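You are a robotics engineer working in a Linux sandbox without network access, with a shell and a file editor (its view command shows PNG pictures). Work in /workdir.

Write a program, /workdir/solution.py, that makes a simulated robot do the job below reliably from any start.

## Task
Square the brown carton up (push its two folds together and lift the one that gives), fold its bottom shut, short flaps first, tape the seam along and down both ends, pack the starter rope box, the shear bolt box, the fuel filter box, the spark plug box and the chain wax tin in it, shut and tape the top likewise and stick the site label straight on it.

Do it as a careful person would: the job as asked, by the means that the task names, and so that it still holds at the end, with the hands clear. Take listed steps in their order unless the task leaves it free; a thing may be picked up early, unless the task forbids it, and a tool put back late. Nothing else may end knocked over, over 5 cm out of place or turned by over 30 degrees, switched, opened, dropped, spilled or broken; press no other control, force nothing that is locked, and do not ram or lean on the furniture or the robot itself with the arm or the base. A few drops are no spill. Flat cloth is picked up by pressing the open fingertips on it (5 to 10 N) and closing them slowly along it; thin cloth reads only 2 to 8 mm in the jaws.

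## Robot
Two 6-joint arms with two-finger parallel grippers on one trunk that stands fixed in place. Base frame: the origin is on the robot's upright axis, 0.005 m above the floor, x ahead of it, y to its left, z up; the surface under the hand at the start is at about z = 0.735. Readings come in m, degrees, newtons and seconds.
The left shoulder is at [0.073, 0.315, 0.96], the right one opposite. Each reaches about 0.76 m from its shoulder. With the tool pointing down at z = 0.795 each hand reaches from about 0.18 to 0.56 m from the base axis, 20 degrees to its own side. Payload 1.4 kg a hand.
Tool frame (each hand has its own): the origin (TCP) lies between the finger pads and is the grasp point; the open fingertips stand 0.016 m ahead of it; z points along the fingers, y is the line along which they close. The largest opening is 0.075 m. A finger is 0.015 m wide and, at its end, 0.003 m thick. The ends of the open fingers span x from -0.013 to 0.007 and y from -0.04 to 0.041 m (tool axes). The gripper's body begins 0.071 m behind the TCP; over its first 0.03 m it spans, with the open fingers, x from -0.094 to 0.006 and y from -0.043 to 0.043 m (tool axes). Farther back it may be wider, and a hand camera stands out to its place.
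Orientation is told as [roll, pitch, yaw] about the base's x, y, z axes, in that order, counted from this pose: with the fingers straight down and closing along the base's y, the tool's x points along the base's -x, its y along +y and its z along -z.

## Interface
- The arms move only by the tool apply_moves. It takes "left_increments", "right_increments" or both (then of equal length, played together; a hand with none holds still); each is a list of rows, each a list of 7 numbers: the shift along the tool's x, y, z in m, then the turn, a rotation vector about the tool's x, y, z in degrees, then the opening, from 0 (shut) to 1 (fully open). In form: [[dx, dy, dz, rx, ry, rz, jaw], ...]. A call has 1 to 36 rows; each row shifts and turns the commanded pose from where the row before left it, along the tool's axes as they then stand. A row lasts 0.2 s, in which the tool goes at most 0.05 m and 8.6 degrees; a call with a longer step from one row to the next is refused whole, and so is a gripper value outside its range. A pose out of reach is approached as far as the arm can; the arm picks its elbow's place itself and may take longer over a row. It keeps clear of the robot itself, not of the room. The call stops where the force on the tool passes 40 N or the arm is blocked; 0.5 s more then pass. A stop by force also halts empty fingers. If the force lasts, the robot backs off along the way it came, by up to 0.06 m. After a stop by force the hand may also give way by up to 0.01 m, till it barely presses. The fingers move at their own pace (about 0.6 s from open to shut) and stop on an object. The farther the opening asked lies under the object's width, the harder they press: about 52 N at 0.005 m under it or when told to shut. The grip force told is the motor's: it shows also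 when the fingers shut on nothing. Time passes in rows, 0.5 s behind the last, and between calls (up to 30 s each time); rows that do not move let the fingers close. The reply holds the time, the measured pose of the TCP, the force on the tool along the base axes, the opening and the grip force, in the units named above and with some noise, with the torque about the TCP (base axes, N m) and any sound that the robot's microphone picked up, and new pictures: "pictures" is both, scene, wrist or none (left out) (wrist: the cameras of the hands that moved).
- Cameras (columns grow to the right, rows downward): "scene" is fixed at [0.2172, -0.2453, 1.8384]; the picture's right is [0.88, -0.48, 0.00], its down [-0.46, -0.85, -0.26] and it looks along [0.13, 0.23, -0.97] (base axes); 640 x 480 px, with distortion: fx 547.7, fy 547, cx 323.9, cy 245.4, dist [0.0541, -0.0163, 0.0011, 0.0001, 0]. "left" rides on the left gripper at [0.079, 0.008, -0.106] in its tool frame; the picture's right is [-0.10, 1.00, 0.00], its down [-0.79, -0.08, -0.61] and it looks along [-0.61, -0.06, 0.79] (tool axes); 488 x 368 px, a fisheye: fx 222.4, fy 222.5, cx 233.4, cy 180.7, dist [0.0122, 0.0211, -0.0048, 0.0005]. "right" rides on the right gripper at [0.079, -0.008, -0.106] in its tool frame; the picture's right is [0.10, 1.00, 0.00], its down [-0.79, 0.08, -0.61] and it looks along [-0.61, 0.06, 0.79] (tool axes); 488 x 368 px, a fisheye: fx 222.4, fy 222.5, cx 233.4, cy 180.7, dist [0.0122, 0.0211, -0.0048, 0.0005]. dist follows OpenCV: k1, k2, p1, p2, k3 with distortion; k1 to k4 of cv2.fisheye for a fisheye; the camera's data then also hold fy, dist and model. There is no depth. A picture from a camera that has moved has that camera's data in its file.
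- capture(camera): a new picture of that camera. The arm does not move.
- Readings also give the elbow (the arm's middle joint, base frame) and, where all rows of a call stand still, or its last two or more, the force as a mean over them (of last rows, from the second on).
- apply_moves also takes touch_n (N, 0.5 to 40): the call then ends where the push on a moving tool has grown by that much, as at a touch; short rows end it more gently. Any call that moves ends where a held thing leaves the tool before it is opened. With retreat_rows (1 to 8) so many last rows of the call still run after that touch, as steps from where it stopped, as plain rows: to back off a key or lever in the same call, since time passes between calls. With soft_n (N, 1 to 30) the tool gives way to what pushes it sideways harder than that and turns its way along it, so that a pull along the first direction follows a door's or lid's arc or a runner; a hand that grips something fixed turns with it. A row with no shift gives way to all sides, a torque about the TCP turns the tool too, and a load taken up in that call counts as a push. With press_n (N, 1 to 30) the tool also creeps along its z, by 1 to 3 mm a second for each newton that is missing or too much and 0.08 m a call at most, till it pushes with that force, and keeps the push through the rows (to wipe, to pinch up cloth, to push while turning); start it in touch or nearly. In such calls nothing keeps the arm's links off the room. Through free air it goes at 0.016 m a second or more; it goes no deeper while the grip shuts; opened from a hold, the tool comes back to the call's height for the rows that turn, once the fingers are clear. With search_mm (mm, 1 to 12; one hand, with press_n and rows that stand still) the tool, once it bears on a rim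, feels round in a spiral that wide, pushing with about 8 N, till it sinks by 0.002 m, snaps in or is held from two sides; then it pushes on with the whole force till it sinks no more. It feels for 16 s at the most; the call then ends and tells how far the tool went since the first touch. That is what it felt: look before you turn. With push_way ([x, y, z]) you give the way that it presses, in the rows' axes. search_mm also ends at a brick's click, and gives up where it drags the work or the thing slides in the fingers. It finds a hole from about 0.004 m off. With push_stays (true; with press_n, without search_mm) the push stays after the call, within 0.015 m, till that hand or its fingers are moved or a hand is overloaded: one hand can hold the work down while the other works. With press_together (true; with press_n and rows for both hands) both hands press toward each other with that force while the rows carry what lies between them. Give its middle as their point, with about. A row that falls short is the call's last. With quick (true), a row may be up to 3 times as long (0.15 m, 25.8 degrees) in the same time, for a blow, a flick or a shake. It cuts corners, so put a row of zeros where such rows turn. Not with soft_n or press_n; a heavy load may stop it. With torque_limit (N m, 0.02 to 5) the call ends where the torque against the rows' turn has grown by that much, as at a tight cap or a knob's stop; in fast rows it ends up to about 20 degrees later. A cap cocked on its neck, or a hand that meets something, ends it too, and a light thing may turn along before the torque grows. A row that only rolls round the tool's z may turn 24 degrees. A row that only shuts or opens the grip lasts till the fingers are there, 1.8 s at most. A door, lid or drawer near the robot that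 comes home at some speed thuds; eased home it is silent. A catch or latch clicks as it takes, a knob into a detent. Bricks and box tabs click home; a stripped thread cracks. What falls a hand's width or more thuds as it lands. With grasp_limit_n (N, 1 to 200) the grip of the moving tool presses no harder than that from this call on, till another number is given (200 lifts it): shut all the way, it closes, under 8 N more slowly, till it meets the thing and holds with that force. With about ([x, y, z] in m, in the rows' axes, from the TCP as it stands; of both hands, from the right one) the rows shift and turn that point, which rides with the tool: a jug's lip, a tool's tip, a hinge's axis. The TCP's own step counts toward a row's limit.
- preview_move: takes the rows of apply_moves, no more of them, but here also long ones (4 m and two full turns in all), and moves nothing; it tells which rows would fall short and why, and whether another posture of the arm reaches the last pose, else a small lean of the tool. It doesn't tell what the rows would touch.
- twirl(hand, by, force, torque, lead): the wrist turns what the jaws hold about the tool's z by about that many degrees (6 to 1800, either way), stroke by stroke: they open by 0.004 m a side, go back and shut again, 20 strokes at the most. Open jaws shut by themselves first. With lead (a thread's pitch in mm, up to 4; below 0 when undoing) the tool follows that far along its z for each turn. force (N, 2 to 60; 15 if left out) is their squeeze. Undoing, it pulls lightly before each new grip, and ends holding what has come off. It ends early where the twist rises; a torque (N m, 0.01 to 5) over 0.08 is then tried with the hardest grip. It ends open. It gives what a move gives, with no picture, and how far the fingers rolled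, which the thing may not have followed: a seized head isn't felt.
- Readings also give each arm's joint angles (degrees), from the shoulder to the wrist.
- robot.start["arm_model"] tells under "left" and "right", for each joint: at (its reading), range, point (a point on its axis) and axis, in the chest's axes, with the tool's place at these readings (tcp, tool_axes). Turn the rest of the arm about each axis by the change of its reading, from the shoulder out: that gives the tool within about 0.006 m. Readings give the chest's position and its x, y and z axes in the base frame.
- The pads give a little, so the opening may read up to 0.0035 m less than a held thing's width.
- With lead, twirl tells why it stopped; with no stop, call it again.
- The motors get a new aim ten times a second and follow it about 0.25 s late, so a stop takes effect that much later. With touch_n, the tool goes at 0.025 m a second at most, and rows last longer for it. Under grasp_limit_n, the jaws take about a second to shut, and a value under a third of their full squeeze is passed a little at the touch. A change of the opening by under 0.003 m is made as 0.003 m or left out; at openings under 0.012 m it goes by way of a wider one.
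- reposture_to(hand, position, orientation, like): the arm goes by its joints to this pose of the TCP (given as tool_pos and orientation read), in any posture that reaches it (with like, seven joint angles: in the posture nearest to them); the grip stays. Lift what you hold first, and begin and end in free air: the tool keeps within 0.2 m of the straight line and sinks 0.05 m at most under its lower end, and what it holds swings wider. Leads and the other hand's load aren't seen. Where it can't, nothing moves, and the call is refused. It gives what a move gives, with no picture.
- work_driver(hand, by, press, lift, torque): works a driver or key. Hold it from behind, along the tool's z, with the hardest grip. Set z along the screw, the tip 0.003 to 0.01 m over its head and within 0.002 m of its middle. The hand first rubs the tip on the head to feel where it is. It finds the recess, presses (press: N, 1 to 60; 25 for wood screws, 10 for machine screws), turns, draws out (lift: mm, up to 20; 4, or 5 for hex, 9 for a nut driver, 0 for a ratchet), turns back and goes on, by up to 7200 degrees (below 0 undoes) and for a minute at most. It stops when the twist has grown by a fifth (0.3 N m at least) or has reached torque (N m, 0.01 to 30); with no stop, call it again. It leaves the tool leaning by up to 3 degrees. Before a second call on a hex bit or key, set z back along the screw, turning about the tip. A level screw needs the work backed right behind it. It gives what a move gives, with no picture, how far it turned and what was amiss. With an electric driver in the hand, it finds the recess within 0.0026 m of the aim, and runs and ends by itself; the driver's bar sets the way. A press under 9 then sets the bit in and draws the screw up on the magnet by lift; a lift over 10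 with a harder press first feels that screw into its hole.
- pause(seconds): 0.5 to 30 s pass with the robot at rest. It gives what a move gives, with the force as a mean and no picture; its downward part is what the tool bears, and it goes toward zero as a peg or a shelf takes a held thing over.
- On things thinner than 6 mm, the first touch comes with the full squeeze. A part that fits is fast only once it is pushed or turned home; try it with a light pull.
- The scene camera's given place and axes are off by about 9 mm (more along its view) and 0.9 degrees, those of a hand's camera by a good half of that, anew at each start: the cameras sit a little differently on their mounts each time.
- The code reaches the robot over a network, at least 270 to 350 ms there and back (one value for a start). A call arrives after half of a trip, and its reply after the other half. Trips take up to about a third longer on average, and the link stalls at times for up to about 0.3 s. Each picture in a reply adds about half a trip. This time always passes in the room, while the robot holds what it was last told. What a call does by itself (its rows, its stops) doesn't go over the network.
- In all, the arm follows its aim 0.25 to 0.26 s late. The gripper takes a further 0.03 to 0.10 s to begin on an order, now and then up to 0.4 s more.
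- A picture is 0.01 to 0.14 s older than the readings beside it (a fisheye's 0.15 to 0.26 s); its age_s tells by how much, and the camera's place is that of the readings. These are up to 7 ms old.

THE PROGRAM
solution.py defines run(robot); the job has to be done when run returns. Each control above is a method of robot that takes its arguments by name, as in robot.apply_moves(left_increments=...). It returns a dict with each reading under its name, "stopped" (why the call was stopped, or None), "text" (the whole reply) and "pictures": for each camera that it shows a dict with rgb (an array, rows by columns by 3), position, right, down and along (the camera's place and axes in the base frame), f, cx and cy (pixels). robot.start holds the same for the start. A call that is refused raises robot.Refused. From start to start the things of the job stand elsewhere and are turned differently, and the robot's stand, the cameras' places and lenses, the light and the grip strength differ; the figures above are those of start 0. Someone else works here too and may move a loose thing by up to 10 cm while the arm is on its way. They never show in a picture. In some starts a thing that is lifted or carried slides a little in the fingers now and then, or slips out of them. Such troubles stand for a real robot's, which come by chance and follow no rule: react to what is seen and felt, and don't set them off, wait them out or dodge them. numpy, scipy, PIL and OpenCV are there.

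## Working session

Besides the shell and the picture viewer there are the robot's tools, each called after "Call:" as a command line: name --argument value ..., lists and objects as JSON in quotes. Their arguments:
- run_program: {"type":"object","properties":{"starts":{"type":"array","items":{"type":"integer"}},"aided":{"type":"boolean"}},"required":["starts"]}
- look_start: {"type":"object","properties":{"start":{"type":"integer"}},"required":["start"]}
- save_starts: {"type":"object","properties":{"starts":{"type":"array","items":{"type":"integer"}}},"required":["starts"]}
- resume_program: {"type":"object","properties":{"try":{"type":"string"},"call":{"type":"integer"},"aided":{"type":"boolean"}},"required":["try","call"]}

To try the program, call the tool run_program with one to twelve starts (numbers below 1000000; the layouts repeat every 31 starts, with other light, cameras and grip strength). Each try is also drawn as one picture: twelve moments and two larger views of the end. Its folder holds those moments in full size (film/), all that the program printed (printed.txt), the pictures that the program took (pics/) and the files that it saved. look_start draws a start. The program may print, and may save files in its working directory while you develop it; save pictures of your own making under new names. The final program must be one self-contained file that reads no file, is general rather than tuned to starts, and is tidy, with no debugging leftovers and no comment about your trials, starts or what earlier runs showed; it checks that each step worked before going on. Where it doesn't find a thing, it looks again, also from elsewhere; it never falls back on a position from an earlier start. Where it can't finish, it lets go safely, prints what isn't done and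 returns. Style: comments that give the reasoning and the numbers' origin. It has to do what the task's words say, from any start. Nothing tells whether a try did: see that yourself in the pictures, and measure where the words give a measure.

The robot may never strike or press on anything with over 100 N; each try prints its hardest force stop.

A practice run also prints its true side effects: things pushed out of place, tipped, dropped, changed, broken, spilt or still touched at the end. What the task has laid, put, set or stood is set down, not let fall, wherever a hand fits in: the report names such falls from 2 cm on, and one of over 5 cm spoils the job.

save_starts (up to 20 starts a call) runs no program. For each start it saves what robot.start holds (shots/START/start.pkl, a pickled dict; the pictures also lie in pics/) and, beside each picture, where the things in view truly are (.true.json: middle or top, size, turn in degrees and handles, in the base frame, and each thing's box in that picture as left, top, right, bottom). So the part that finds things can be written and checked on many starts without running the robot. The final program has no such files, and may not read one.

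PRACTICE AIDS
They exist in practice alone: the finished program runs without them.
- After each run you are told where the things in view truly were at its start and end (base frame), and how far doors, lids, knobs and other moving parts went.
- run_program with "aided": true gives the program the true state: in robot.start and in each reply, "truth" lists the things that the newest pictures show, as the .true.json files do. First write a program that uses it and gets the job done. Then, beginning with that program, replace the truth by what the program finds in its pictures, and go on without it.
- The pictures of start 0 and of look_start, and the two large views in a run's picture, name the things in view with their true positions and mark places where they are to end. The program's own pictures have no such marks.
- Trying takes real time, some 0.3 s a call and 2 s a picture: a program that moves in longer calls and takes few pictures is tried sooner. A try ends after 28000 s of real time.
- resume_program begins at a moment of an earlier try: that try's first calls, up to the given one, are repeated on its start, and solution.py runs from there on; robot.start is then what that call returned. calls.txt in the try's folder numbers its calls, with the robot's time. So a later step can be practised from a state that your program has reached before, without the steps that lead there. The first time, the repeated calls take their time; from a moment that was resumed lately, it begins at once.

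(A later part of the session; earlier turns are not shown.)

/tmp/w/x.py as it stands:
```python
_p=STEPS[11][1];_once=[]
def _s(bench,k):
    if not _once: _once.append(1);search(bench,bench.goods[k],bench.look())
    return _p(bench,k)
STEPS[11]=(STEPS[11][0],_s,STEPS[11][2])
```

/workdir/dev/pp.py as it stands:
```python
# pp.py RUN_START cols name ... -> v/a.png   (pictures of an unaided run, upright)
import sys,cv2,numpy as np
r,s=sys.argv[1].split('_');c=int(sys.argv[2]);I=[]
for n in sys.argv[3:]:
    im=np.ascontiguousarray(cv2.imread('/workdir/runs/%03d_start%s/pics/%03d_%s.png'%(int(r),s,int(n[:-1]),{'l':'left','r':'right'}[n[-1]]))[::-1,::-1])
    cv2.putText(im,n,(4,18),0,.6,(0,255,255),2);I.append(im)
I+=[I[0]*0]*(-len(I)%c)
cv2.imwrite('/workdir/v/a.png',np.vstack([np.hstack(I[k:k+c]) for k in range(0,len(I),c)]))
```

```bash
cd /workdir && cat src/j_spots.py
```

```text
# ---------------------------------------------------------------- moving the carton

# Each piece of work wants the carton at a spot of its own: with its long side pointing away from
# the robot, or across. A need is an arm's choice of paths for that work, in the carton's frame.
LENGTHWISE, CROSSWISE = 0, -90
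Need = namedtuple("Need", "arm options load", defaults=(Load(),))
ENOUGH = 0.008  # clearance that covers a hand's usual miss
MOVE_COST = 0.01  # so much more room is worth moving the carton for


def turned_to(pose, yaw, period=180):
    """Of the poses that differ by half turns, or by quarter turns, the one nearest to a yaw."""
    return pose @ turn(Z, period * round((yaw - yaw_of(pose)) / period))


def ahead(pose):
    return turned_to(pose, 0, 90)


def options_at(spot, need):
    return [(cost, carried(spot, path)) for cost, path in need.options]


def room_at(spot, needs, blocks):
    spare = AMPLE
    for need in needs:
        if spare > 0:
            spare = min(spare, best_room(need.arm, options_at(spot, need), blocks, need.load))
    return spare


def score_at(spot, need, blocks):
    """The room for a need, less what the path costs that gives it."""
    return rate(options_at(spot, need), lambda path: room(need.arm, path, blocks)).score


def with_later(spare, spot, later, blocks):
    """Needs that could be met elsewhere count only once there is enough room for the others."""
    return min(spare, max(room_at(spot, later, blocks), 0) + ENOUGH) if spare > ENOUGH else spare


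def make_way(bench, keep_out, spot=np.eye(4), needs=(), things=None):
    """Put aside the loose things that lie in some blocks or leave no room for some needs."""
    staying = bench.fixtures()
    swept = [each for need in needs for each in swept_by(
        need.arm, best_path(need.arm, options_at(spot, need), staying, need.load) or [], need.load)]
    least = min(room_at(spot, needs, staying), ENOUGH)
    for thing in bench.loose if things is None else things:
        if thing.pose is None:
            continue
        if (distance_to(keep_out, balls_on(thing.blocks())) < ENOUGH
                or room_at(spot, needs, staying + thing.blocks()) < least):
            LOG('  park', thing.name)
            persist(put, bench, thing, parking_places(bench, thing, keep_out + swept))
        staying += thing.blocks()


def hull(carton, pose, margin):
    at, half = block(*carton.boxes[0], pose)
    return at, half + margin


def standing_room(bench, carton, poses, keep_free=(), overhang=0.02):
    """The room round the carton at each of some poses; it may overhang the table by a little."""
    around = moved(np.array(poses), balls_on([block(*carton.boxes[0])]))
    return np.minimum(distance_to([*bench.fixtures(), *keep_free], around) - 0.005,
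                      bench.on_table(around).min(1) + overhang)


def spots_for(bench, carton, yaw, keep_free=()):
    """Where the carton can stand. A spot costs more the farther off and the tighter it is, and for
    each loose thing that lies there."""
    spots = np.array([placed(x, y, 0, yaw + turned) for x in np.arange(0.28, 0.57, 0.02)
                      for y in np.arange(-0.3, 0.31, 0.025) for turned in range(-36, 37, 6)])
    spare = standing_room(bench, carton, spots, keep_free)
    spots, spare = spots[spare > 0.005], spare[spare > 0.005]
    costs = (np.maximum(AMPLE - spare, 0) + norm((spots - carton.pose)[:, :3, 3]) / 60
             + np.abs(wrap(yaw_of(spots) - yaw)) / 3e4)
    for thing in bench.loose:
        if thing.pose is not None:
            apart = distance_to([hull(carton, np.eye(4), 0.05)], moved(inv(spots), balls_on(thing.blocks())))
            costs += (0.004 if thing is bench.gun else 0.002) * (apart < 0)
    return list(zip(costs, spots))


def pinch_flap(bench, arm, path, grip):
    """Go to a path's second aim and shut the jaws on a flap there. Returns the rest of the path."""
    bench.move({arm: path[:2]}, speed=0.08)
    DBG('astride')
    bench.shut(arm, grip)
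    DBG('pinched')
    if not 0.001 < arm.gap < path[1].gap - 0.025:
        bench.move({arm: [path[1]] * 3 + path[:1]}, speed=0.08)
        raise Failed("the fingers missed the flap")
    return path[2:]


def rolling(carton, goal, angles, shares):
    """The carton's frames as it is tipped over its far lower edge and drawn part way to a goal."""
    start = ahead(carton.pose)
    far = apply(inv(start) @ carton.pose, carton.faces)[..., 0].max()
    edges = start @ shift(far), goal @ shift(-carton.body[2, 3])
    return np.array([between(*edges, share) @ turn(Y, angle) @ shift(-far) for angle, share in zip(angles, shares)])


def raising_paths(carton, goal, arm):
    """A hand pinches the lying carton's upper flap and swings it up. It cannot come in level, so
    its jaws grip lightly, and close as the flap turns in line with them. Until then it presses the
    lower edge on the table, or the carton would whip round and out of the jaws."""
    rim = shift(-HEIGHT / 2 - FLAP, -SHORT / 2 * cos(carton.corner), 2 * carton.body[2, 3] - CARD / 2)
    angles = np.array([0, 0, 0, 0, 10, 20, 32, 45, 57, 68, 79, 90, 90, 90, 90, 90, 90])
    gaps = np.array([1, 1, *[0] * 11, 1, 1, 1, 1])
    for dip, in_line in ((20, 20), (32, 20), (44, 20), (55, 32)):
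        askew = dip * np.maximum(1 - angles / in_line, 0)
        across = 0.026 * sin(askew) / cos(askew)  # how much of the opening the flap takes up
        rolled = rolling(carton, goal, angles, np.interp(angles, [in_line, 75], [0, 1])) @ rim
        presses = rolled[:, :3, :3] @ [2, 0, -2.3] * ((angles > 0) & (angles <= in_line))[:, None]
        rolled[0] = rolled[0] @ shift(-0.04)
        rolled[2:-5, 2, 3] += 0.004
        rolled[-1, 2, 3] += 0.055
        frames = rolled @ turn(Y, askew - 90) @ np.array([shift(width / 2) for width in across])
        for pitch, along in itertools.product((25, 40, 10, 50), (0, 0.035, -0.035)):
            yield (dip - 20) / 4000 + abs(pitch - 25) / 1e4 + abs(along) / 20, list(map(
                Aim, frames @ hand([0, along, -0.026], -90 * arm.side, pitch), gaps * (across + 0.037), presses))


def pinching_needs(bench, carton, frame):
    """How either hand begins to raise the lying carton, told in some frame."""
    return [Need(arm, [(cost, carried(inv(frame), path[:7]))
                       for cost, path in raising_paths(carton, ahead(carton.pose), arm)]) for arm in bench.arms]


def astride(hinge, arm, place, push, pitch, lean, gap):
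    """Open jaws that push inward and down with the outer pad; the fingers' shells would slip."""
    return touching(hinge, place * [1, arm.side, 1], turn(X, -arm.side * lean) @ hand(0 * Z, 0, pitch),
                    [0.006, arm.side * gap / 2, TIP], [0, -arm.side * push[0], -push[1]], gap)


def clasping_paths(frames, arm, width=SHORT):
    """Both hands hold the carton between their outer pads, just under its upper edges, and take the
    point between them through some frames. Under a squeeze of 9 N the soft wrists would buckle."""
    # How far the pads are out and up from where they hold, and the squeeze.
    closing = [(0.012, 0.06, 0), (0.012, 0, 0), (0, 0, 0)]
    stages = [*((frames[0], *stage) for stage in closing), *((frame, 0, 0, 5) for frame in frames),
              *((frames[-1], *stage) for stage in closing[::-1])]
    for pitch, lean in itertools.product((15, 28, 3, 40), (48, 57)):
        yield abs(pitch - 15) / 1e4 + (lean - 48) / 3000, [
            astride(frame, arm, np.array([0, width / 2 + CARD + out, up]), (squeeze, -0.1 * squeeze),
                    pitch, lean, OPENING) for frame, out, up, squeeze in stages]


def tipping_paths(carton, goal, arm):
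    """Lifted by its near upper corner, the standing carton swings under that by its own weight.
    It is then let down over the edge that is lowest."""
    corner = np.array([-LONG / 2 - CARD + 0.022, 0, carton.top[2, 3] + CARD - 0.022])
    start, edge = ahead(carton.pose) @ shift(*corner), goal @ shift(-carton.body[2, 3])
    return clasping_paths([start, start, *(
        edge @ shift(*apply(turn(Y, angle), corner - (LONG / 2 + CARD) * X) + lift * Z)
        for angle, lift in ((54, 0.004), (63, 0.002), (72, 0), (81, 0), (90, -0.002), (90, -0.002)))], arm)


def tipping_needs(bench, carton, goal=None):
    """What each hand has to do to tip the carton, about where it is or toward a goal."""
    paths_for = tipping_paths if carton.stands else raising_paths
    return [Need(arm, list(paths_for(carton, ahead(carton.pose if goal is None else goal), arm)))
            for arm in bench.arms]


def tip_over(bench, yaw, later=()):
    """Roll the carton a quarter turn away from the robot: both hands lay it down, one raises it."""
    carton, blocks = bench.carton, bench.fixtures()
    tipped = carton.tipped(ahead(carton.pose))
    raising = tipping_needs(bench, tipped.at(np.eye(4)))

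    def needs_for(spot, arms):
        return [need for need in tipping_needs(bench, carton, spot) if need.arm in arms]

    def room_for(plan):
        spare = room_at(np.eye(4), needs_for(*plan), blocks)
        if spare > 0 and carton.stands:
            return min(spare, max(room_at(plan[0], [need], blocks) for need in raising))
        return with_later(spare, plan[0], later, blocks)

    teams = [(0, bench.arms)] if carton.stands else [
        (AMPLE - score, [need.arm]) for need in pinching_needs(bench, carton, np.eye(4))
        for score in [score_at(np.eye(4), need, blocks)] if score > -0.002]
    spots = [(cost + abs(change[5]) / 1e4, spot) for cost, spot in spots_for(bench, tipped, yaw)
             for change in [change_of(ahead(carton.pose), ahead(spot))]
             if norm(change[:2]) < 0.16 and abs(change[5]) < 25]
    plans = [(cost + extra, (spot, arms)) for cost, spot in spots for extra, arms in teams]
    plan = rate(plans, room_for).option
    if not plan and not carton.stands:
        make_raisable(bench)
    spot, arms = needed(plan, "tip the carton")
    LOG('  tip', spot[:2, 3], int(yaw_of(spot)), [arm.name for arm in arms], room_for((spot, arms)))
    make_way(bench, [hull(carton, carton.pose, 0), hull(tipped, spot, 0.025)], needs=needs_for(spot, arms))
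    paths = bench.reach_for_carton(lambda arm: needs_for(spot, [arm])[0].options, "tip the carton", arms)
    if not carton.stands:
        paths = {arm: pinch_flap(bench, arm, path, 10) for arm, path in paths.items()}
    try:
        bench.move(paths, speed=0.07)
    except Failed as trouble:
        print(f"While tipping the carton, {trouble}.")
        recover(bench)
    if bench.recognise(carton.tipped(ahead(spot)), carton.at(carton.pose)) > 0:
        raise Failed("the carton did not tip over")


def way_to(bench, goal):
    """Poses that lead the standing carton to a goal, if need be in a bow round what is fixed."""
    carton, shares = bench.carton, np.linspace(0, 1, 9)
    straight = [between(carton.pose, goal, share) for share in shares]
    ways = [(np.hypot(x, y) / 20, [shift(x * sin(180 * share), y * sin(180 * share)) @ pose
                                   for share, pose in zip(shares, straight)])
            for x, y in itertools.product((0, -0.025, 0.025, -0.05, 0.05), repeat=2)]
    return rate(ways, lambda way: standing_room(bench, carton, way[1:], overhang=0.07).min() + 0.005).option


def turning_paths(tops, sides):
    """A hand pinches an upright long flap and takes the carton's top through some poses."""
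    for side, along, back, pitch in itertools.product(sides, (0, 0.03, -0.03), (0, 180), (25, 10, 40)):
        grasp = hand([along, side * (SHORT + CARD) / 2, 0.04], back, pitch)
        first, last = tops[0] @ grasp, tops[-1] @ grasp
        yield abs(along) / 20 + abs(pitch - 25) / 1e4, [
            Aim(shift(z=0.09) @ first, 0.04), Aim(first, 0.04),
            *(Aim(shift(z=0.004) @ top @ grasp, 0) for top in tops),
            Aim(last, 0), *[Aim(last, 0.04)] * 3, Aim(shift(z=0.08) @ last, 0.04)]


def drag_toward(bench, goal, sides):
    """Take the standing carton by a long flap, as far toward a goal as one grasp will go."""
    carton = bench.carton
    ways = list(filter(None, (way_to(bench, goal @ turn(Z, half)) for half in (0, 180))))

    def best(blocks):
        options = [(cost + abs(change_of(way[0], way[-1])[5]) / 1e4 + extra, (arm, path, way[:count]))
                   for way in ways for count, extra in ((9, 0), (7, 0.01), (5, 0.011), (3, 0.02))
                   for cost, path in turning_paths([pose @ shift(z=carton.top[2, 3])
                                                    for pose in [carton.pose, *way[1:count]]], sides)
                   for arm in bench.free_arms()]
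        return choose(options, lambda option: room(*option[:2], blocks), "turn the carton")

    arm, path, way = best(bench.fixtures())
    ways = [way]
    make_way(bench, [hull(carton, pose, 0.01) for pose in way[1:]] + [hull(carton, goal, 0.02)])
    (arm, path), = bench.reach_for(carton, lambda: dict([best(bench.obstacles(carton))[:2]])).items()
    rest = pinch_flap(bench, arm, path, 30)
    try:
        bench.move({arm: rest}, speed=0.08)
    finally:
        carton.pose = upright(arm.pose @ inv(path[1].pose) @ carton.pose)
    bench.find(carton, bench.look())


def carrying_paths(carton, poses, arm):
    """By its upper edges, however it rests; an open tube may lean to one side."""
    middle = shift(0, -carton.is_tube * SHORT / 2 * cos(carton.corner),
                   carton.top[2, 3] - 0.014 if carton.stands else 2 * carton.body[2, 3] - 0.018)
    return clasping_paths([ahead(pose) @ middle for pose in poses], arm, LONG if carton.is_tube else SHORT)


def lift_to(bench, goal):
    """With no upright long flap to take it by, both hands carry the carton."""
    carton = bench.carton
    way = needed(way_to(bench, turned_to(goal, yaw_of(carton.pose))), "carry the carton")
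    make_way(bench, [hull(carton, pose, 0.015) for pose in way[1:]])
    bench.move(bench.reach_for_carton(lambda arm: carrying_paths(carton, [carton.pose, *way[1:]], arm),
                                      "carry the carton"), speed=0.06)
    carton.pose = way[-1]
    bench.find(carton, bench.look())


def make_raisable(bench):
    """Carry the lying carton to where a hand can raise it. Turned far, it would slip from the pads."""
    carton, blocks = bench.carton, bench.fixtures()
    askew = inv(ahead(carton.pose)) @ carton.pose
    raising = tipping_needs(bench, carton.at(askew))

    def room_for(pose):
        spare = min(best_room(arm, carrying_paths(carton, [pose], arm), blocks) for arm in bench.arms)
        return min(spare, max(score_at(ahead(pose), need, blocks) for need in raising)) if spare > 0 else spare

    spots = [(cost + abs(change_of(carton.pose, spot)[5]) / 3000, spot)
             for cost, spot in spots_for(bench, carton, yaw_of(askew))]
    lift_to(bench, choose(spots, room_for, "raise the carton"))


def bring(bench, yaw, needs, later=(), keep_free=(), at_cost=1.0):
    """Get the standing carton to a spot that suits some needs, and if it can later ones too.
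    It takes up blocks that are to be kept free only at some cost."""
    carton, blocks = bench.carton, bench.fixtures()
    terms = (0, keep_free), (at_cost, ())

    def room_for(spot, least=0.0):
        spare = room_at(spot, needs, blocks)
        return with_later(spare, spot, later, blocks) if spare > least else 0.0

    for moves in range(6):
        here = turned_to(carton.pose, yaw)
        # A spot that the carton has all but reached, and that still will not do, is too tight.
        spots = [(cost + extra + MOVE_COST * (1 + moves / 2 + moves * about_the_same(here, spot)), spot)
                 for extra, free in terms for cost, spot in spots_for(bench, carton, yaw, free)]
        if abs(wrap(yaw_of(here) - yaw)) < 42:
            spots += [(extra, here) for extra, free in terms if standing_room(bench, carton, [here], free)[0] > -0.005]
        # At first it is worth any cost to have room for the 5 mm by which a spot may be missed.
        spot = rate(spots, lambda spot: room_for(spot, 0.005 / (1 + moves))).option
        if spot is None:
            spot = choose(spots, room_for, "work at the carton")
        LOG('  spot', spot[:2, 3], int(yaw_of(spot)), room_for(spot), 'here' if spot is here else '')
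        if spot is here:
            return make_way(bench, [], here, needs)
        for thing in filter(None, [arm.load.thing for arm in bench.arms]):
            put(bench, thing, parking_places(bench, thing, [hull(carton, spot, 0.03)]))
        sides = [side for side in (1, -1) if carton.flaps[1 + side] < 25]
        if sides:
            drag_toward(bench, spot, sides)
        else:
            lift_to(bench, spot)
    raise Failed("the carton does not get to where the hands can work at it")
```

```bash
cd /workdir && cat src/l_taping.py && cat src/z_run.py
```

```text
# ---------------------------------------------------------------- taping

TAB = 0.046  # the leaflet shows the tape about this far down each end
RIPS = 11  # for the whole strip: a rip is heard for about every 3 cm, and a snap where it parts
Stroke = namedtuple("Stroke",
                    "start far_wall onto_top first_part along to_edge round_edge near_wall tab_end cut away")
# The gun's slant from the upright has to keep its side plate off the far edge, which a skew helps,
# and its blade and roll off the near one. With cost: the slants at both walls, and the skew.
GUN_TILTS = [((far - 12) / 1500 + (48 - near) / 2000, (far, near, skew))
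             for far, skew in ((12, 8), (15, 11), (18, 14)) for near in (48, 43)]


def stroke_for(top, seat, far, near, skew):
    """The roller's way up the far wall, along the seam and down the near wall, where the gun is
    tilted until the blade bites. Pushing round a corner, it would slip back; so it goes free there.
    The tape takes some 5 N to unwind, which holds the roller back by up to 2 cm."""
    def at(x, z, slant, yaw=0.0, push=(0, 0)):
        attitude = turn(Z, yaw) @ turn(X, 90) @ turn(Z, slant - 90) @ inv(seat)
        return touching(top, [x, 0, z], attitude, apply(seat, ROLLER), [push[0], 0, push[1]], None)

    wall, level = LONG / 2 + CARD + ROLLER_RADIUS, CARD + ROLLER_RADIUS - 0.002
    over = 22 + (far - 12) * 1.5
    steep = min(over - 2, 24)  # keeps the handle 2 cm from the left hand
    tab_end = [at(-wall - 0.002, -TAB, near, 7, (5, 0))] * 2
    return Stroke(
        [off(at(wall + 0.016, 0.045, over + 5, -skew), -0.1 * top[:3, 1]), at(wall + 0.016, 0, far + 6, -skew),
         at(wall + 0.014, -TAB, far + 3, -skew), at(wall - 0.002, -TAB, far, -skew),
         *[at(wall - 0.002, -TAB, far, -skew, (-6.5, 0))] * 2],
        [at(wall - 0.002, -0.025, far + 1, -skew, (-6.5, 0)), at(wall - 0.002, -0.005, far + 5, -skew, (-6, 0)),
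         at(wall, 0.006, far + 8, -skew / 2), at(wall, level + 0.012, over + 6)],
        [at(0.087, level + 0.012, over + 2), at(0.086, level, over + 2),
         *[at(0.086, level, over + 2, 0, (0, -5))] * 2],
        [at(0.055, level, steep, 0, (0, -10)), at(0.068, level, steep)],
        [at(0.055, level, steep, 0, (0, -10)), at(-0.095, level, near, 0, (0, -10))],
        [at(-0.104, level, near, 0, (0, -8)), at(-0.104, level, near)],
        [at(-wall - 0.01, level + 0.004, near, 3), at(-wall - 0.012, -0.018, near, 7),
         *[at(-wall - 0.002, -0.014, near + 4, 7, (2, 0))] * 2],  # a wall met early stands the gun up
        [at(-wall - 0.002, -0.012, near, 7, (4.5, 0)), *tab_end],
        tab_end,
        [at(-wall, -TAB, 34, 3, (5, 0)), at(-wall - 0.005, -TAB - 0.003, 22, 0, (4, 0))],
        [at(-wall - 0.005, -TAB, 22), at(-wall - 0.03, -TAB, 22), at(-wall - 0.025, 0.04, 32)])


def pressing(frame, place, yaw, pitch, force, gap=0.0):
    """The fingertips' front corners bear down on a place; they aim 3 mm under it, to be sure to touch."""
    return touching(frame, place - 0.003 * Z, hand(0 * Z, yaw, pitch), [0.006, 0, TIP], -force * Z, gap)


def shutting_paths(top):
    """The open fingers land on both long flaps, on the near half of the seam, and close as they press
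    them down. The creases take some 10 N; 20 N give the table the grip to stand the gun's push."""
    for yaw, pitch in [*itertools.product((-40, -30, -50), (40, 48)), (-30, 32)]:
        def at(angle, force, height=0.0):
            y, z = apply(turn(X, angle), [0, CARD, 0.06])[1:]
            gap = min((SHORT + 2 * y - 0.003) / cos(yaw), OPENING)
            return pressing(top, [-0.062, 0, z + height], yaw, pitch, force, gap)
        yield (abs(yaw + 40) + abs(pitch - 40)) / 5000, [
            at(48, 0, 0.05), at(48, 0), *(at(angle, (angle - 48) / 4) for angle in range(55, 91, 7)), at(90, 20)]


def steadying_paths(top):
    """A fingertip bears on the taped part of the left flap."""
    for yaw, pitch in itertools.product((-75, -60, -90, -45), (38, 48, 28)):
        def at(height, force=0):
            return pressing(top, [0.025, 0.045, CARD + height], yaw, pitch, force)
        yield (abs(yaw + 75) + abs(pitch - 38)) / 5000, [
            off(at(0.05), 0.05 * top[:3, 1]), at(0.02), at(0), at(0, 20)]


def stroke_paths(top, seat):
    return [(cost, sum(stroke_for(top, seat, *tilt), [])) for cost, tilt in GUN_TILTS]


def taping_needs(bench, height):
    top, load = shift(z=height), bench.gun.as_load(Gun.grasp(), np.eye(4))
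    return [Need(bench.right, stroke_paths(top, load.seat), load),
            Need(bench.left, list(shutting_paths(top))), Need(bench.left, list(steadying_paths(top)))]


def colours_across(view, top, line, offsets):
    """The logarithms of the colours at some distances to the left of a line, where they all show."""
    pixels = view.project(apply(top, [line + y * Y for y in offsets]))
    return np.log(sample(cv2.blur(view.rgb, (3, 3)), pixels) + 1.0)[:, sample(unhidden(view), pixels).all(0)]


def seam_is_covered(bench):
    """The tape is a much deeper brown than the card beside it, or paler where it shines."""
    views = bench.views_of(bench.carton.top[:3, 3], [bench.left], 0.3, 15)
    bench.find(bench.carton, views)
    seam = np.linspace([-0.1, 0, CARD], [0.1, 0, CARD], 11)
    blue = colours_across(views[0], bench.carton.top, seam, (-0.048, -0.012, 0.012, 0.048))[..., 2]
    deeper = blue[[0, 3]].mean(0) - blue[1:3].min(0)
    LOG('  seam', (100 * deeper).astype(int))
    return (np.abs(deeper) > 0.08).sum() >= len(deeper) / 2


def tab_is_down(bench, end):
    """Look at an end wall from the left. If the hand cannot, the sounds have to be trusted."""
    arm, carton = bench.left, bench.carton.at(ahead(bench.carton.pose))
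    tab = np.array([[end * (LONG / 2 + CARD), 0, CARD - down] for down in (0.012, 0.03)])
    middle, across = apply(carton.top, tab.mean(0)), yaw_of(carton.pose) - 90
    blocks = bench.obstacles() + bench.other_arm(arm)
    aims = [((1 - sin(slant) * sin(pitch) + distance + abs(aside) / 400) / 100,
             Aim(hand(middle, across - end * slant, pitch) @ turn(Z, roll) @ shift(z=-distance)
                 @ turn(Y, aside) @ turn(X, -22) @ inv(arm.mount)))
            for slant, pitch, distance, roll, aside in itertools.product(
                (22, 32, 45), (45, 57, 70), (0.19, 0.25, 0.32), range(0, 360, 20), range(-40, 41, 20))]
    aim = rate(aims, lambda aim: room(arm, [aim], blocks) - 0.012).option
    if aim is None:
        LOG('  no view of end', end)
        return True
    bench.travel({arm: aim})
    views = bench.look([arm])
    carton.refit(views)
    browner = colours_across(views[0], carton.top, tab, (-0.012, 0.012, 0.048)) @ [1, 0, -1]
    LOG('  tab #%d' % G.n, (100 * (browner[:2].max(0) - browner[2])).astype(int))
    return (browner[:2].max(0) - browner[2] > 0.15).all()  # the tape has about 0.5 more


def tape_seam(bench):
    """The left hand holds the flaps shut and the carton still while the right one runs the gun."""
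    left, right = bench.arms
    carton = bench.carton
    needs = taping_needs(bench, carton.top[2, 3])
    if room_at(ahead(carton.pose), needs, bench.fixtures()) <= 0:
        bring(bench, LENGTHWISE, needs)
    make_way(bench, [], ahead(carton.pose), needs, bench.goods)
    blocks = bench.obstacles(carton, bench.gun)
    take_for(bench, bench.gun, lambda load: best_room(right, stroke_paths(ahead(carton.top), load.seat), blocks, load))

    def gun_tilt():
        def room_for(tilt):
            return room(right, sum(stroke_for(ahead(carton.top), right.load.seat, *tilt), []), blocks)
        return choose(GUN_TILTS, room_for, "run the tape gun")

    shut = bench.reach_for(carton, lambda: {
        left: choose_path(left, shutting_paths(ahead(carton.top)), blocks, "hold the flaps shut"),
        right: stroke_for(ahead(carton.top), right.load.seat, *gun_tilt()).start})[left]
    gauge(bench, right)
    top, tilt = ahead(carton.top), gun_tilt()
    steady = choose_path(left, steadying_paths(top), blocks, "hold the carton")

    def roll(part, feel=0 * Z, dodges=(), leeway=0.015):
        """Do a part of the stroke. Where it ends against the carton, that tells its place. If it ends
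        too high or low, the roller has met an edge, and the part is done again a little aside."""
        nonlocal top
        heard = bench.move({right: getattr(stroke_for(top, right.load.seat, *tilt), part)}, speed=0.045)["heard"]
        LOG('  ', part, heard.count("rip"), "snap" in heard, STATE(bench, [right]), TRUE()[-28:])
        if dodges and not -0.015 < right.miss[2] < leeway:
            top = top @ shift(dodges[0])
            return heard + roll(part, feel, dodges[1:], leeway)
        if norm(right.miss) > 0.04:
            raise Failed("the tape gun is held up")
        top = top @ shift(*feel * (right.miss @ top[:3, :3]))
        return heard

    bench.move({left: shut}, speed=0.05, grasp_limit_n=200)
    LOG('   shut', tilt, STATE(bench, [left]), TRUE())
    top = shift(*left.miss[:2] * (not carton.taped)) @ top  # by the flaps it drags the carton along
    first = roll("start", X, [0.012]) + roll("far_wall")
    middle = roll("onto_top", Z, [-0.012]) + roll("first_part")
    if "rip" not in middle:
        raise Failed("the tape has not caught on the carton")
    carton.become(carton.shut())
    # The roller holds the flaps while the left hand gets out of its way and comes down behind it.
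    way_out = [(0, 0, 0), (-0.005, 0, 0.013), (-0.015, 0.1, 0.02)]
    bench.move({left: [*(off(shut[-1], top[:3, :3] @ way) for way in way_out), steady[0]]})
    middle += roll("along")
    bench.move({left: steady}, speed=0.06)
    middle += roll("to_edge") + roll("round_edge", X, [-0.012] * 2, 0.003)
    last = roll("near_wall", X)
    if (first + middle + last).count("rip") < RIPS:  # the tab is still short
        top = top @ shift(z=-0.012)
        last += roll("tab_end")
    last += roll("cut") + roll("away")
    bench.move({left: steady[::-1]})
    aside = Aim(right.links(right.joints - [20, 10, 0, 0, 0, 0])[-1])  # or the gun would hide the near wall
    if room(right, [aside], bench.obstacles()) > 0:
        bench.move({right: [aside]})
    if not seam_is_covered(bench):
        raise Failed("a part of the seam is bare")
    if (first.count("rip") < 2 or (first + middle + last).count("rip") < RIPS - 1
            or "snap" in middle or "snap" not in last):
        raise Failed("the tape has not run from end to end in one piece")
    if not all(tab_is_down(bench, end) for end in (1, -1)):
        raise Failed("the tape does not go down both ends")


def lay_gun_down(bench, anywhere):
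    """Back to where it lay, give or take a little; for the time being, another place will do."""
    gun, carton = bench.gun, bench.carton
    places = [(np.hypot(x, y) / 5, gun.home @ shift(x, y)) for x, y in itertools.product((0, -0.015, 0.015), repeat=2)]
    load = gun.as_load(gun.grasp(), np.eye(4))
    homeward = swept_by(gun.arm, lowering(gun.home, load), load)
    if anywhere:
        places += [(cost + AMPLE, pose) for cost, pose in parking_places(bench, gun)]
    elif distance_to(homeward, balls_on(carton.blocks())) < -0.004:
        bring(bench, LENGTHWISE, [], label_needs(bench, carton.top[2, 3]), homeward)
    put(bench, gun, places)
    astray = change_of(gun.home, gun.pose)
    if not anywhere and (norm(astray[:3]) > 0.033 or norm(astray[3:]) > 18):  # well inside 5 cm and 30 degrees
        raise Failed("the tape gun is not back in its place")


# ---------------------------------------------------------------- the job

def stand_up(bench):
    if not bench.carton.stands:
        if bench.carton.corner < SQUARE_ENOUGH - 7:  # when it is carried it loses a few degrees
            square_up(bench)
        tip_over(bench, CROSSWISE, later=flap_needs(bench, FLAP + HEIGHT, True))


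def fold_short_flaps(bench):
    bring(bench, CROSSWISE, flap_needs(bench, bench.carton.top[2, 3], True))
    push_flaps(bench, lambda arm: overfolding_paths(ahead(bench.carton.top), arm), fold_flaps(bench), 92)


def fold_long_flaps(bench, last):
    """At a spot that suits the taping too, and if it can what comes after that."""
    height = bench.carton.top[2, 3]
    bring(bench, LENGTHWISE, taping_needs(bench, height) + flap_needs(bench, height, False),
          label_needs(bench, height) if last else tipping_needs(bench, bench.carton.at(np.eye(4)).shut()),
          bench.gun.blocks_at_home() * last, 1.3 * MOVE_COST)
    fold_flaps(bench)


def turn_over(bench):
    carton = bench.carton
    if carton.taped and carton.stands:
        bring(bench, LENGTHWISE, tipping_needs(bench, carton.at(np.eye(4))))
        tip_over(bench, LENGTHWISE)
    if not carton.stands:
        tip_over(bench, LENGTHWISE)


def stand_clear(bench):
    for thing in filter(None, [arm.load.thing for arm in bench.arms]):
        put(bench, thing, [(-AMPLE, thing.home), *parking_places(bench, thing)])
    bench.travel({arm: Aim(arm.links(SURVEY[2])[-1], 0.03) for arm in bench.arms})


STEPS = [("look round", Bench.survey),
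         ("square the carton up", square_up),
         ("stand it on end", stand_up),
         ("fold the bottom's short flaps", fold_short_flaps),
         ("fold the bottom's long flaps", fold_long_flaps, False),
         ("tape the bottom", tape_seam),
         ("lay the tape gun down", lay_gun_down, True),
         ("turn the carton over", turn_over),
         *((f"pack the {name}", lambda bench, k: pack(bench, bench.goods[k]), k) for k, name in enumerate(GOODS)),
         ("fold the top's short flaps", fold_short_flaps),
         ("fold the top's long flaps", fold_long_flaps, True),
         ("tape the top", tape_seam),
         ("put the tape gun back", lay_gun_down, False),
         ("lay the label on", lay_label),
         ("press it down", press_label),
         ("take the hands away", stand_clear)]


def run(robot):
    bench = Bench(robot)
    for k, (_, step, *arguments) in enumerate(STEPS):
        try:
            persist(step, bench, *arguments)
        except Exception as trouble:  # whatever it is, the hands must not be left holding things
            print(f"Giving up, since {trouble}. Not done:", "; ".join(name for name, *_ in STEPS[k:]))
            with contextlib.suppress(Failed):
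                stand_clear(bench)
            return
```

```bash
cd /workdir && cat src/h_carrying.py && sed -n '/def bend_over/,/^def /p' src/i_squaring.py && sed -n '/def withdraw/,/    def /p' src/g_bench.py; cat /tmp/x.py
```

```text
# ---------------------------------------------------------------- taking and putting down

def persist(step, bench, *arguments):
    """Do a step that starts from what it sees; try again if it fails."""
    for tries_left in range(5, -1, -1):
        try:
            return step(bench, *arguments)
        except Failed as trouble:
            recover(bench)
            if not tries_left:
                raise
            print(f"Once more, since {trouble}.")
        if tries_left == 3 and bench.carton.pose is not None:  # perhaps it is not where it is thought to be
            with contextlib.suppress(Failed):
                bench.recognise(bench.carton)


def recover(bench):
    """Get both hands into free air, and look for what has slipped out of them."""
    lost = [release(arm) for arm in bench.arms if arm.load.thing and has_slipped(arm)]
    bench.withdraw()
    for arm in bench.arms:  # in case the trouble came from that
        arm.astray = arm.astray or norm(arm.miss) > 0.008
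    for thing in lost:
        search(bench, thing, bench.look())


def search(bench, thing, views):
    """Find a thing that has fallen on the table or on the feeder. Only in the carton can it be hidden."""
    for floor in (0.0, FEEDER_HEIGHT):
        thing.floor = floor
        with contextlib.suppress(Failed):
            return bench.find(thing, views)
        if thing in bench.goods and bench.carton.holds(thing.pose):
            return print(f"The {thing.name} was last held over the carton, and is not to be seen outside it.")
    raise Failed(f"the {thing.name} has fallen out of sight")


def has_slipped(arm):
    """Whether the jaws have shut far more than the 3.5 mm by which the pads give."""
    return arm.gap < arm.load.thing.width - 0.012


def release(arm):
    """Note that an arm's load now lies below where it was held."""
    thing, pose = arm.load.thing, arm.pose @ arm.load.seat
    thing.floor = 0.0
    thing.take([*pose[:2, 3], yaw_of(pose)])
    arm.load = Load()
    return thing


def best_grasp(bench, thing, room_after=lambda load: AMPLE):
    """The path to a grasp for which room_after(load) says that the thing can be put down."""
    blocks = bench.obstacles(thing)

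    def room_for(path):
        spare = room(thing.arm, path, blocks)
        return min(spare, room_after(thing.as_load(path[-1].pose))) if spare > 0 else spare

    return rate(thing.grasps(), room_for).option


def take(bench, thing, room_after):
    """Grasp and lift a thing, unless it is held already."""
    arm = thing.arm
    if arm.load.thing is thing:
        return
    path = bench.reach_for(thing, lambda: {
        arm: needed(best_grasp(bench, thing, room_after), f"take the {thing.name}")})[arm]
    bench.move({arm: path}, speed=0.06)
    if norm(arm.miss) < 0.012:  # else a finger has landed on top
        bench.shut(arm, thing.grip)
    LOG('  take', thing.name, STATE(bench, [arm]))
    if abs(arm.gap - thing.width) > 0.007:
        bench.move({arm: [path[-1]] * 2 + path[::-1]}, speed=0.06)
        raise Failed(f"the grasp missed the {thing.name}")
    thing.home = thing.pose if thing.home is None else thing.home
    # As far as the hand has missed its aim along the jaws' line, they have centred the thing.
    missed = nudge(change_of(path[-1].pose, arm.pose) * [1, 0, 1, 0, 1, 0])
    arm.load, thing.pose = thing.as_load(path[-1].pose @ missed), None
    bench.move({arm: [Aim(shift(z=0.05) @ path[-1].pose)]}, speed=0.06)


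def check_hold(arm):
    if has_slipped(arm):
        raise Failed(f"the {arm.load.thing.name} has slipped out")


def gauge(bench, arm):
    """See how a load sits in the jaws: it may have slid or swivelled between them. So near by, the
    camera's own error shows too, as a shift across the jaws."""
    def pose(v):
        return arm.pose @ nudge([*v[:3], 0, v[3], 0]) @ arm.load.seat

    thing, (view,) = arm.load.thing, bench.look([arm])
    check_hold(arm)
    del view.loads[arm]
    near, far = (fit([view], lambda v: {thing.colour: apply(pose(v), thing.faces)}, np.zeros(4),
                     [0.006, 0.003, 0.006, 6], reaches) for reaches in (FROM_AFAR[4:], FROM_AFAR))
    found = far if far.match > near.match + 0.1 else near  # far edges may be the background's
    LOG('  gauge #%d' % G.n, thing.name, found.values[[0, 2, 3]] * [1e3, 1e3, 1], found.match, found.shown, found is far)
    if thing is bench.gun and (found.match < 0.35 or found.values[3] > 12):  # too far to work with
        arm.load = thing.drooping(arm.load)
        raise Failed("the tape gun has swivelled in the jaws")
    if found.match > 0.5:
        arm.load = thing.as_load(arm.pose, pose(found.values * [1, 0, 1, 1]))


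def lowering(pose, load):
    """The path that sets a load down at a pose, with the gap to which the jaws will open."""
    return [Aim(pose @ shift(*above) @ inv(load.seat), min(load.thing.width + 0.02, OPENING))
            for above in (0.06 * Z + load.droop, 0.01 * Z, -0.001 * Z)]


def held(path):
    """A path with the jaws left as they are."""
    return [aim._replace(gap=None) for aim in path]


def set_down(bench, arm, path):
    """Follow a path with the jaws shut, open them at its end and go back along it."""
    bench.move({arm: held(path)}, speed=0.06)
    if droops := arm.load.droop.any():  # it takes over 5 N on the roller to swivel the tape gun back
        LOG('  touch', STATE(bench, [arm]))
        bench.move({arm: [Aim(path[-1].pose, None, -8 * Z, apply(arm.load.seat, ROLLER))] * 10 + held(path[-1:])})
    LOG('  down', STATE(bench, [arm]))
    for aside in ((-0.005, 0.007), (0, -0.014), (0.005, 0.007)):
        if arm.miss[2] > 0.014 and not droops:  # it has landed on an edge
            path = [aim._replace(pose=aim.pose @ shift(*aside)) for aim in path]
            bench.move({arm: held(path[-3:])}, speed=0.06)
            LOG('  down again', STATE(bench, [arm]))
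    if arm.miss[2] > 0.03:
        bench.move({arm: held(path[::-1])}, speed=0.08)
        raise Failed(f"the {arm.load.thing.name} does not get down to its place")
    check_hold(arm)
    release(arm)
    bench.move({arm: [path[-1]] * 2 + path[::-1]}, speed=0.08)


def parking_places(bench, thing, keep_out=(), grasp=None):
    """Free places for a thing; they cost least where it is easily taken again, far from the carton."""
    arm, blocks = thing.arm, bench.obstacles(thing) + [hull(bench.carton, bench.carton.pose, 0.015)]
    places = np.array([placed(*arm.shoulder[:2, 3], thing.height, way * arm.side) @ placed(far, 0, 0, yaw)
                       for way in range(-45, 91, 3) for far in np.arange(0.2, 0.63, 0.02) for yaw in (0, -35, 35)])
    around = moved(places, balls_on([block(*box) for box in thing.boxes]))
    places = places[(bench.on_table(around).min(1) > 0.015) & (distance_to(blocks, around) > 0.03)
                    & (distance_to(keep_out, around) > 0.025)]
    q, margin = arm.joints_for(places @ (thing.grasp() if grasp is None else grasp))
    spare = np.minimum(0.001 * margin, distance_to(bench.obstacles(thing), arm_balls(arm.links(q), OPENING)))
    costs = (0.006 * (spare < 0.005) + 0.001 * np.clip(14 - margin, 0, 14) + np.clip(AMPLE - spare, 0, AMPLE) / 4
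             + np.maximum(0.36 - norm((places - bench.carton.pose)[:, :3, 3]), 0) / 50)
    return list(zip(costs, places))


def put(bench, thing, places, regrasp=True):
    """Put a thing at the best of some (cost, pose) places."""
    arm, blocks = thing.arm, bench.obstacles(thing)

    def best_place(load):
        return rate(places, lambda pose: room(arm, lowering(pose, load), blocks, load))

    (take_for if regrasp else take)(bench, thing, lambda load: best_place(load).room)
    path = lowering(needed(best_place(arm.load).option, f"put the {thing.name} down"), arm.load)
    bench.approach({arm: held(path)})
    set_down(bench, arm, path)
    bench.find(thing, bench.look([arm]))


def best_drawing(thing, blocks):
    return rate(thing.drawing_paths(),
                lambda path: room(thing.arm, path, blocks, thing.as_load(path[1].pose, thing.pose))).option


def access_to(thing, blocks):
    """The blocks that an arm sweeps to grasp a thing, or else to draw it nearer."""
    path = best_path(thing.arm, thing.grasps(), blocks) or best_drawing(thing, blocks)
    return swept_by(thing.arm, path, thing.as_load(path[1].pose, thing.pose)) if path else []


def get_at(bench, thing):
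    """For a thing that cannot be grasped: put aside what is in the way, or draw the thing nearer."""
    arm = thing.arm
    others = [other for other in bench.loose if other.pose is not None and best_grasp(bench, other)]
    make_way(bench, access_to(thing, bench.obstacles(thing, *others)), things=others)
    if best_grasp(bench, thing):
        return
    paths = bench.reach_for(thing, lambda: {
        arm: needed(best_drawing(thing, bench.obstacles(thing)), f"reach the {thing.name}")})
    LOG('  draw', thing.name)
    bench.move(paths, speed=0.05, grasp_limit_n=200)
    thing.pose = paths[arm][-1].pose @ inv(paths[arm][0].pose) @ thing.pose
    bench.find(thing, bench.look([arm]))


def take_for(bench, thing, room_after):
    """Take a thing by a grasp that suits some work. If it lies or is held such that there is none,
    it is first put where it can be taken better."""
    arm = thing.arm
    if arm.load.thing not in (None, thing):
        put(bench, arm.load.thing, parking_places(bench, arm.load.thing))
    for _ in range(3):
        if not arm.load.thing and not best_grasp(bench, thing):
            get_at(bench, thing)
    suits = room_after(arm.load) > 0 if arm.load.thing else best_grasp(bench, thing, room_after)
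    if arm.load.droop.any() or not suits:
        LOG('  regrasp', thing.name)
        grasp = choose([(k / 1000, thing.grasp(pitch)) for k, pitch in enumerate(thing.pitches)],
                       lambda grasp: room_after(thing.as_load(grasp, np.eye(4))), f"handle the {thing.name}")
        put(bench, thing, parking_places(bench, thing, grasp=grasp), regrasp=False)
    take(bench, thing, room_after)
def bend_over(bench, paths):
    """As the fold opens under the fingertip, a jolt may stop the call. The tube then stays between
    the hands, which go on from the stage that they have reached."""
    for _ in range(4):
        stage = np.argmin([norm((aim.pose - bench.right.pose)[:3, 3]) for aim in paths[bench.right][:-3]])
        with contextlib.suppress(Failed):
            return bench.move({arm: path[stage:] for arm, path in paths.items()}, speed=0.06)
    raise Failed("the carton jams")


def square_up(bench):
    def withdraw(self):
        """Take hands that touch something back into free air; off a flap they draw back lengthwise."""
        for arm in self.arms:
            ways = [((back + up + 2 * out) / 100,
                     [Aim(shift(0, out * arm.side, up) @ arm.pose @ shift(z=-back) @ turn(Y, -pitch))])
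                    for back, up, pitch in ((0, 0, 0), (0, 0.06, 0), (0.06, 0, 0), (0.05, 0.04, 0),
                                            (0.05, 0.1, 10), (0.05, 0.15, 20)) for out in (0, 0.05)]
            on_flap = not arm.load.blocks and arm.gap > arm.aim.gap + 0.0015
            path = (best_path(arm, ways[4 * on_flap:], self.obstacles() + self.other_arm(arm))
                    or best_path(arm, ways[2 + 2 * on_flap:], CHEST) or ways[0][1])
            with contextlib.suppress(Failed):  # then it stays as far as it has got
                if on_flap:
                    self.move({arm: [Aim(arm.pose, max(arm.gap, 0.03))]}, rest=2)
                self.move({arm: path}, speed=0.06)

    def free_arms(self):
import sys
_first=[1]
def f2(b):
    if _first:
        _first.pop(); b.call('pause',seconds=.5)
        for a in b.arms: a.aim=Aim(a.links(a.read_joints)[-1],a.gap)
        b.lose_track(b.arms)
    fold_short_flaps(b)
STEPS[13]=("short",f2)
```

```bash
cd /workdir && cat runs/162_start233/printed.txt; ls runs/162_start233; ls runs/162_start233/pics | tail -40; python3 dev/pp.py 162_233 3 377l 402l 427l 454l 478l 502l; tail -150 runs/162_start233/calls.txt | cut -c1-220 | head -80
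```

```text
Once more, since the tape has not run from end to end in one piece.
Once more, since the tape has not run from end to end in one piece.
Once more, since the tape has not run from end to end in one piece.
Once more, since the tape has not run from end to end in one piece.
Once more, since the tape has not run from end to end in one piece.
Giving up, since the tape has not run from end to end in one piece. Not done: tape the top; put the tape gun back; lay the label on; press it down; take the hands away
calls.txt
film
film.png
pics
printed.txt
solution.py
382_right.json
382_right.png
402_left.json
402_left.png
406_left.json
406_left.png
406_right.json
406_right.png
407_right.json
407_right.png
427_left.json
427_left.png
431_left.json
431_left.png
433_left.json
433_left.png
433_right.json
433_right.png
434_right.json
434_right.png
454_left.json
454_left.png
458_left.json
458_left.png
458_right.json
458_right.png
459_right.json
459_right.png
478_left.json
478_left.png
482_left.json
482_left.png
482_right.json
482_right.png
483_right.json
483_right.png
502_left.json
502_left.png
508_right.json
508_right.png
303 996.6 s apply_moves
304 1002.5 s apply_moves
305 1003.6 s apply_moves
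306 1005.0 s apply_moves
307 1009.2 s apply_moves
308 1015.3 s apply_moves
309 1018.9 s apply_moves
310 1021.4 s apply_moves
311 1023.6 s apply_moves
312 1028.8 s apply_moves
313 1035.9 s apply_moves
314 1040.4 s apply_moves
315 1042.2 s apply_moves
316 1045.5 s apply_moves
317 1048.9 s apply_moves
318 1051.1 s apply_moves
319 1052.6 s apply_moves
320 1055.6 s apply_moves
321 1059.2 s apply_moves
322 1063.1 s apply_moves
323 1064.7 s apply_moves
324 1066.9 s apply_moves
325 1067.9 s apply_moves
326 1069.2 s apply_moves
327 1070.3 s apply_moves
328 1076.3 s apply_moves
329 1077.3 s apply_moves
330 1078.8 s apply_moves
331 1083.2 s apply_moves
332 1089.0 s apply_moves
333 1092.4 s apply_moves
334 1094.9 s apply_moves
335 1097.1 s apply_moves
336 1102.4 s apply_moves
337 1109.7 s apply_moves
338 1114.1 s apply_moves
339 1116.0 s apply_moves
340 1119.4 s apply_moves
341 1122.8 s apply_moves
342 1125.0 s apply_moves
343 1126.5 s apply_moves
344 1129.5 s apply_moves
345 1133.5 s apply_moves
346 1137.3 s apply_moves
347 1139.0 s apply_moves
348 1141.2 s apply_moves
349 1142.2 s apply_moves
350 1143.5 s apply_moves
351 1144.6 s apply_moves
352 1150.6 s apply_moves
353 1151.6 s apply_moves
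354 1153.0 s apply_moves
355 1157.4 s apply_moves
356 1163.2 s apply_moves
357 1166.8 s apply_moves
358 1169.2 s apply_moves
359 1171.4 s apply_moves
360 1176.7 s apply_moves
361 1183.9 s apply_moves
362 1188.4 s apply_moves
363 1190.2 s apply_moves
364 1193.5 s apply_moves
365 1196.9 s apply_moves
366 1199.2 s apply_moves
367 1200.7 s apply_moves
368 1203.8 s apply_moves
369 1207.4 s apply_moves
370 1211.4 s apply_moves
371 1213.1 s apply_moves
372 1215.2 s apply_moves
373 1216.3 s apply_moves
374 1217.5 s apply_moves
375 1218.6 s apply_moves
376 1221.4 s apply_moves
377 1222.4 s apply_moves
378 1229.1 s apply_moves
379 1230.1 s apply_moves
380 1231.6 s apply_moves
381 1235.9 s apply_moves
382 1241.8 s apply_moves
```

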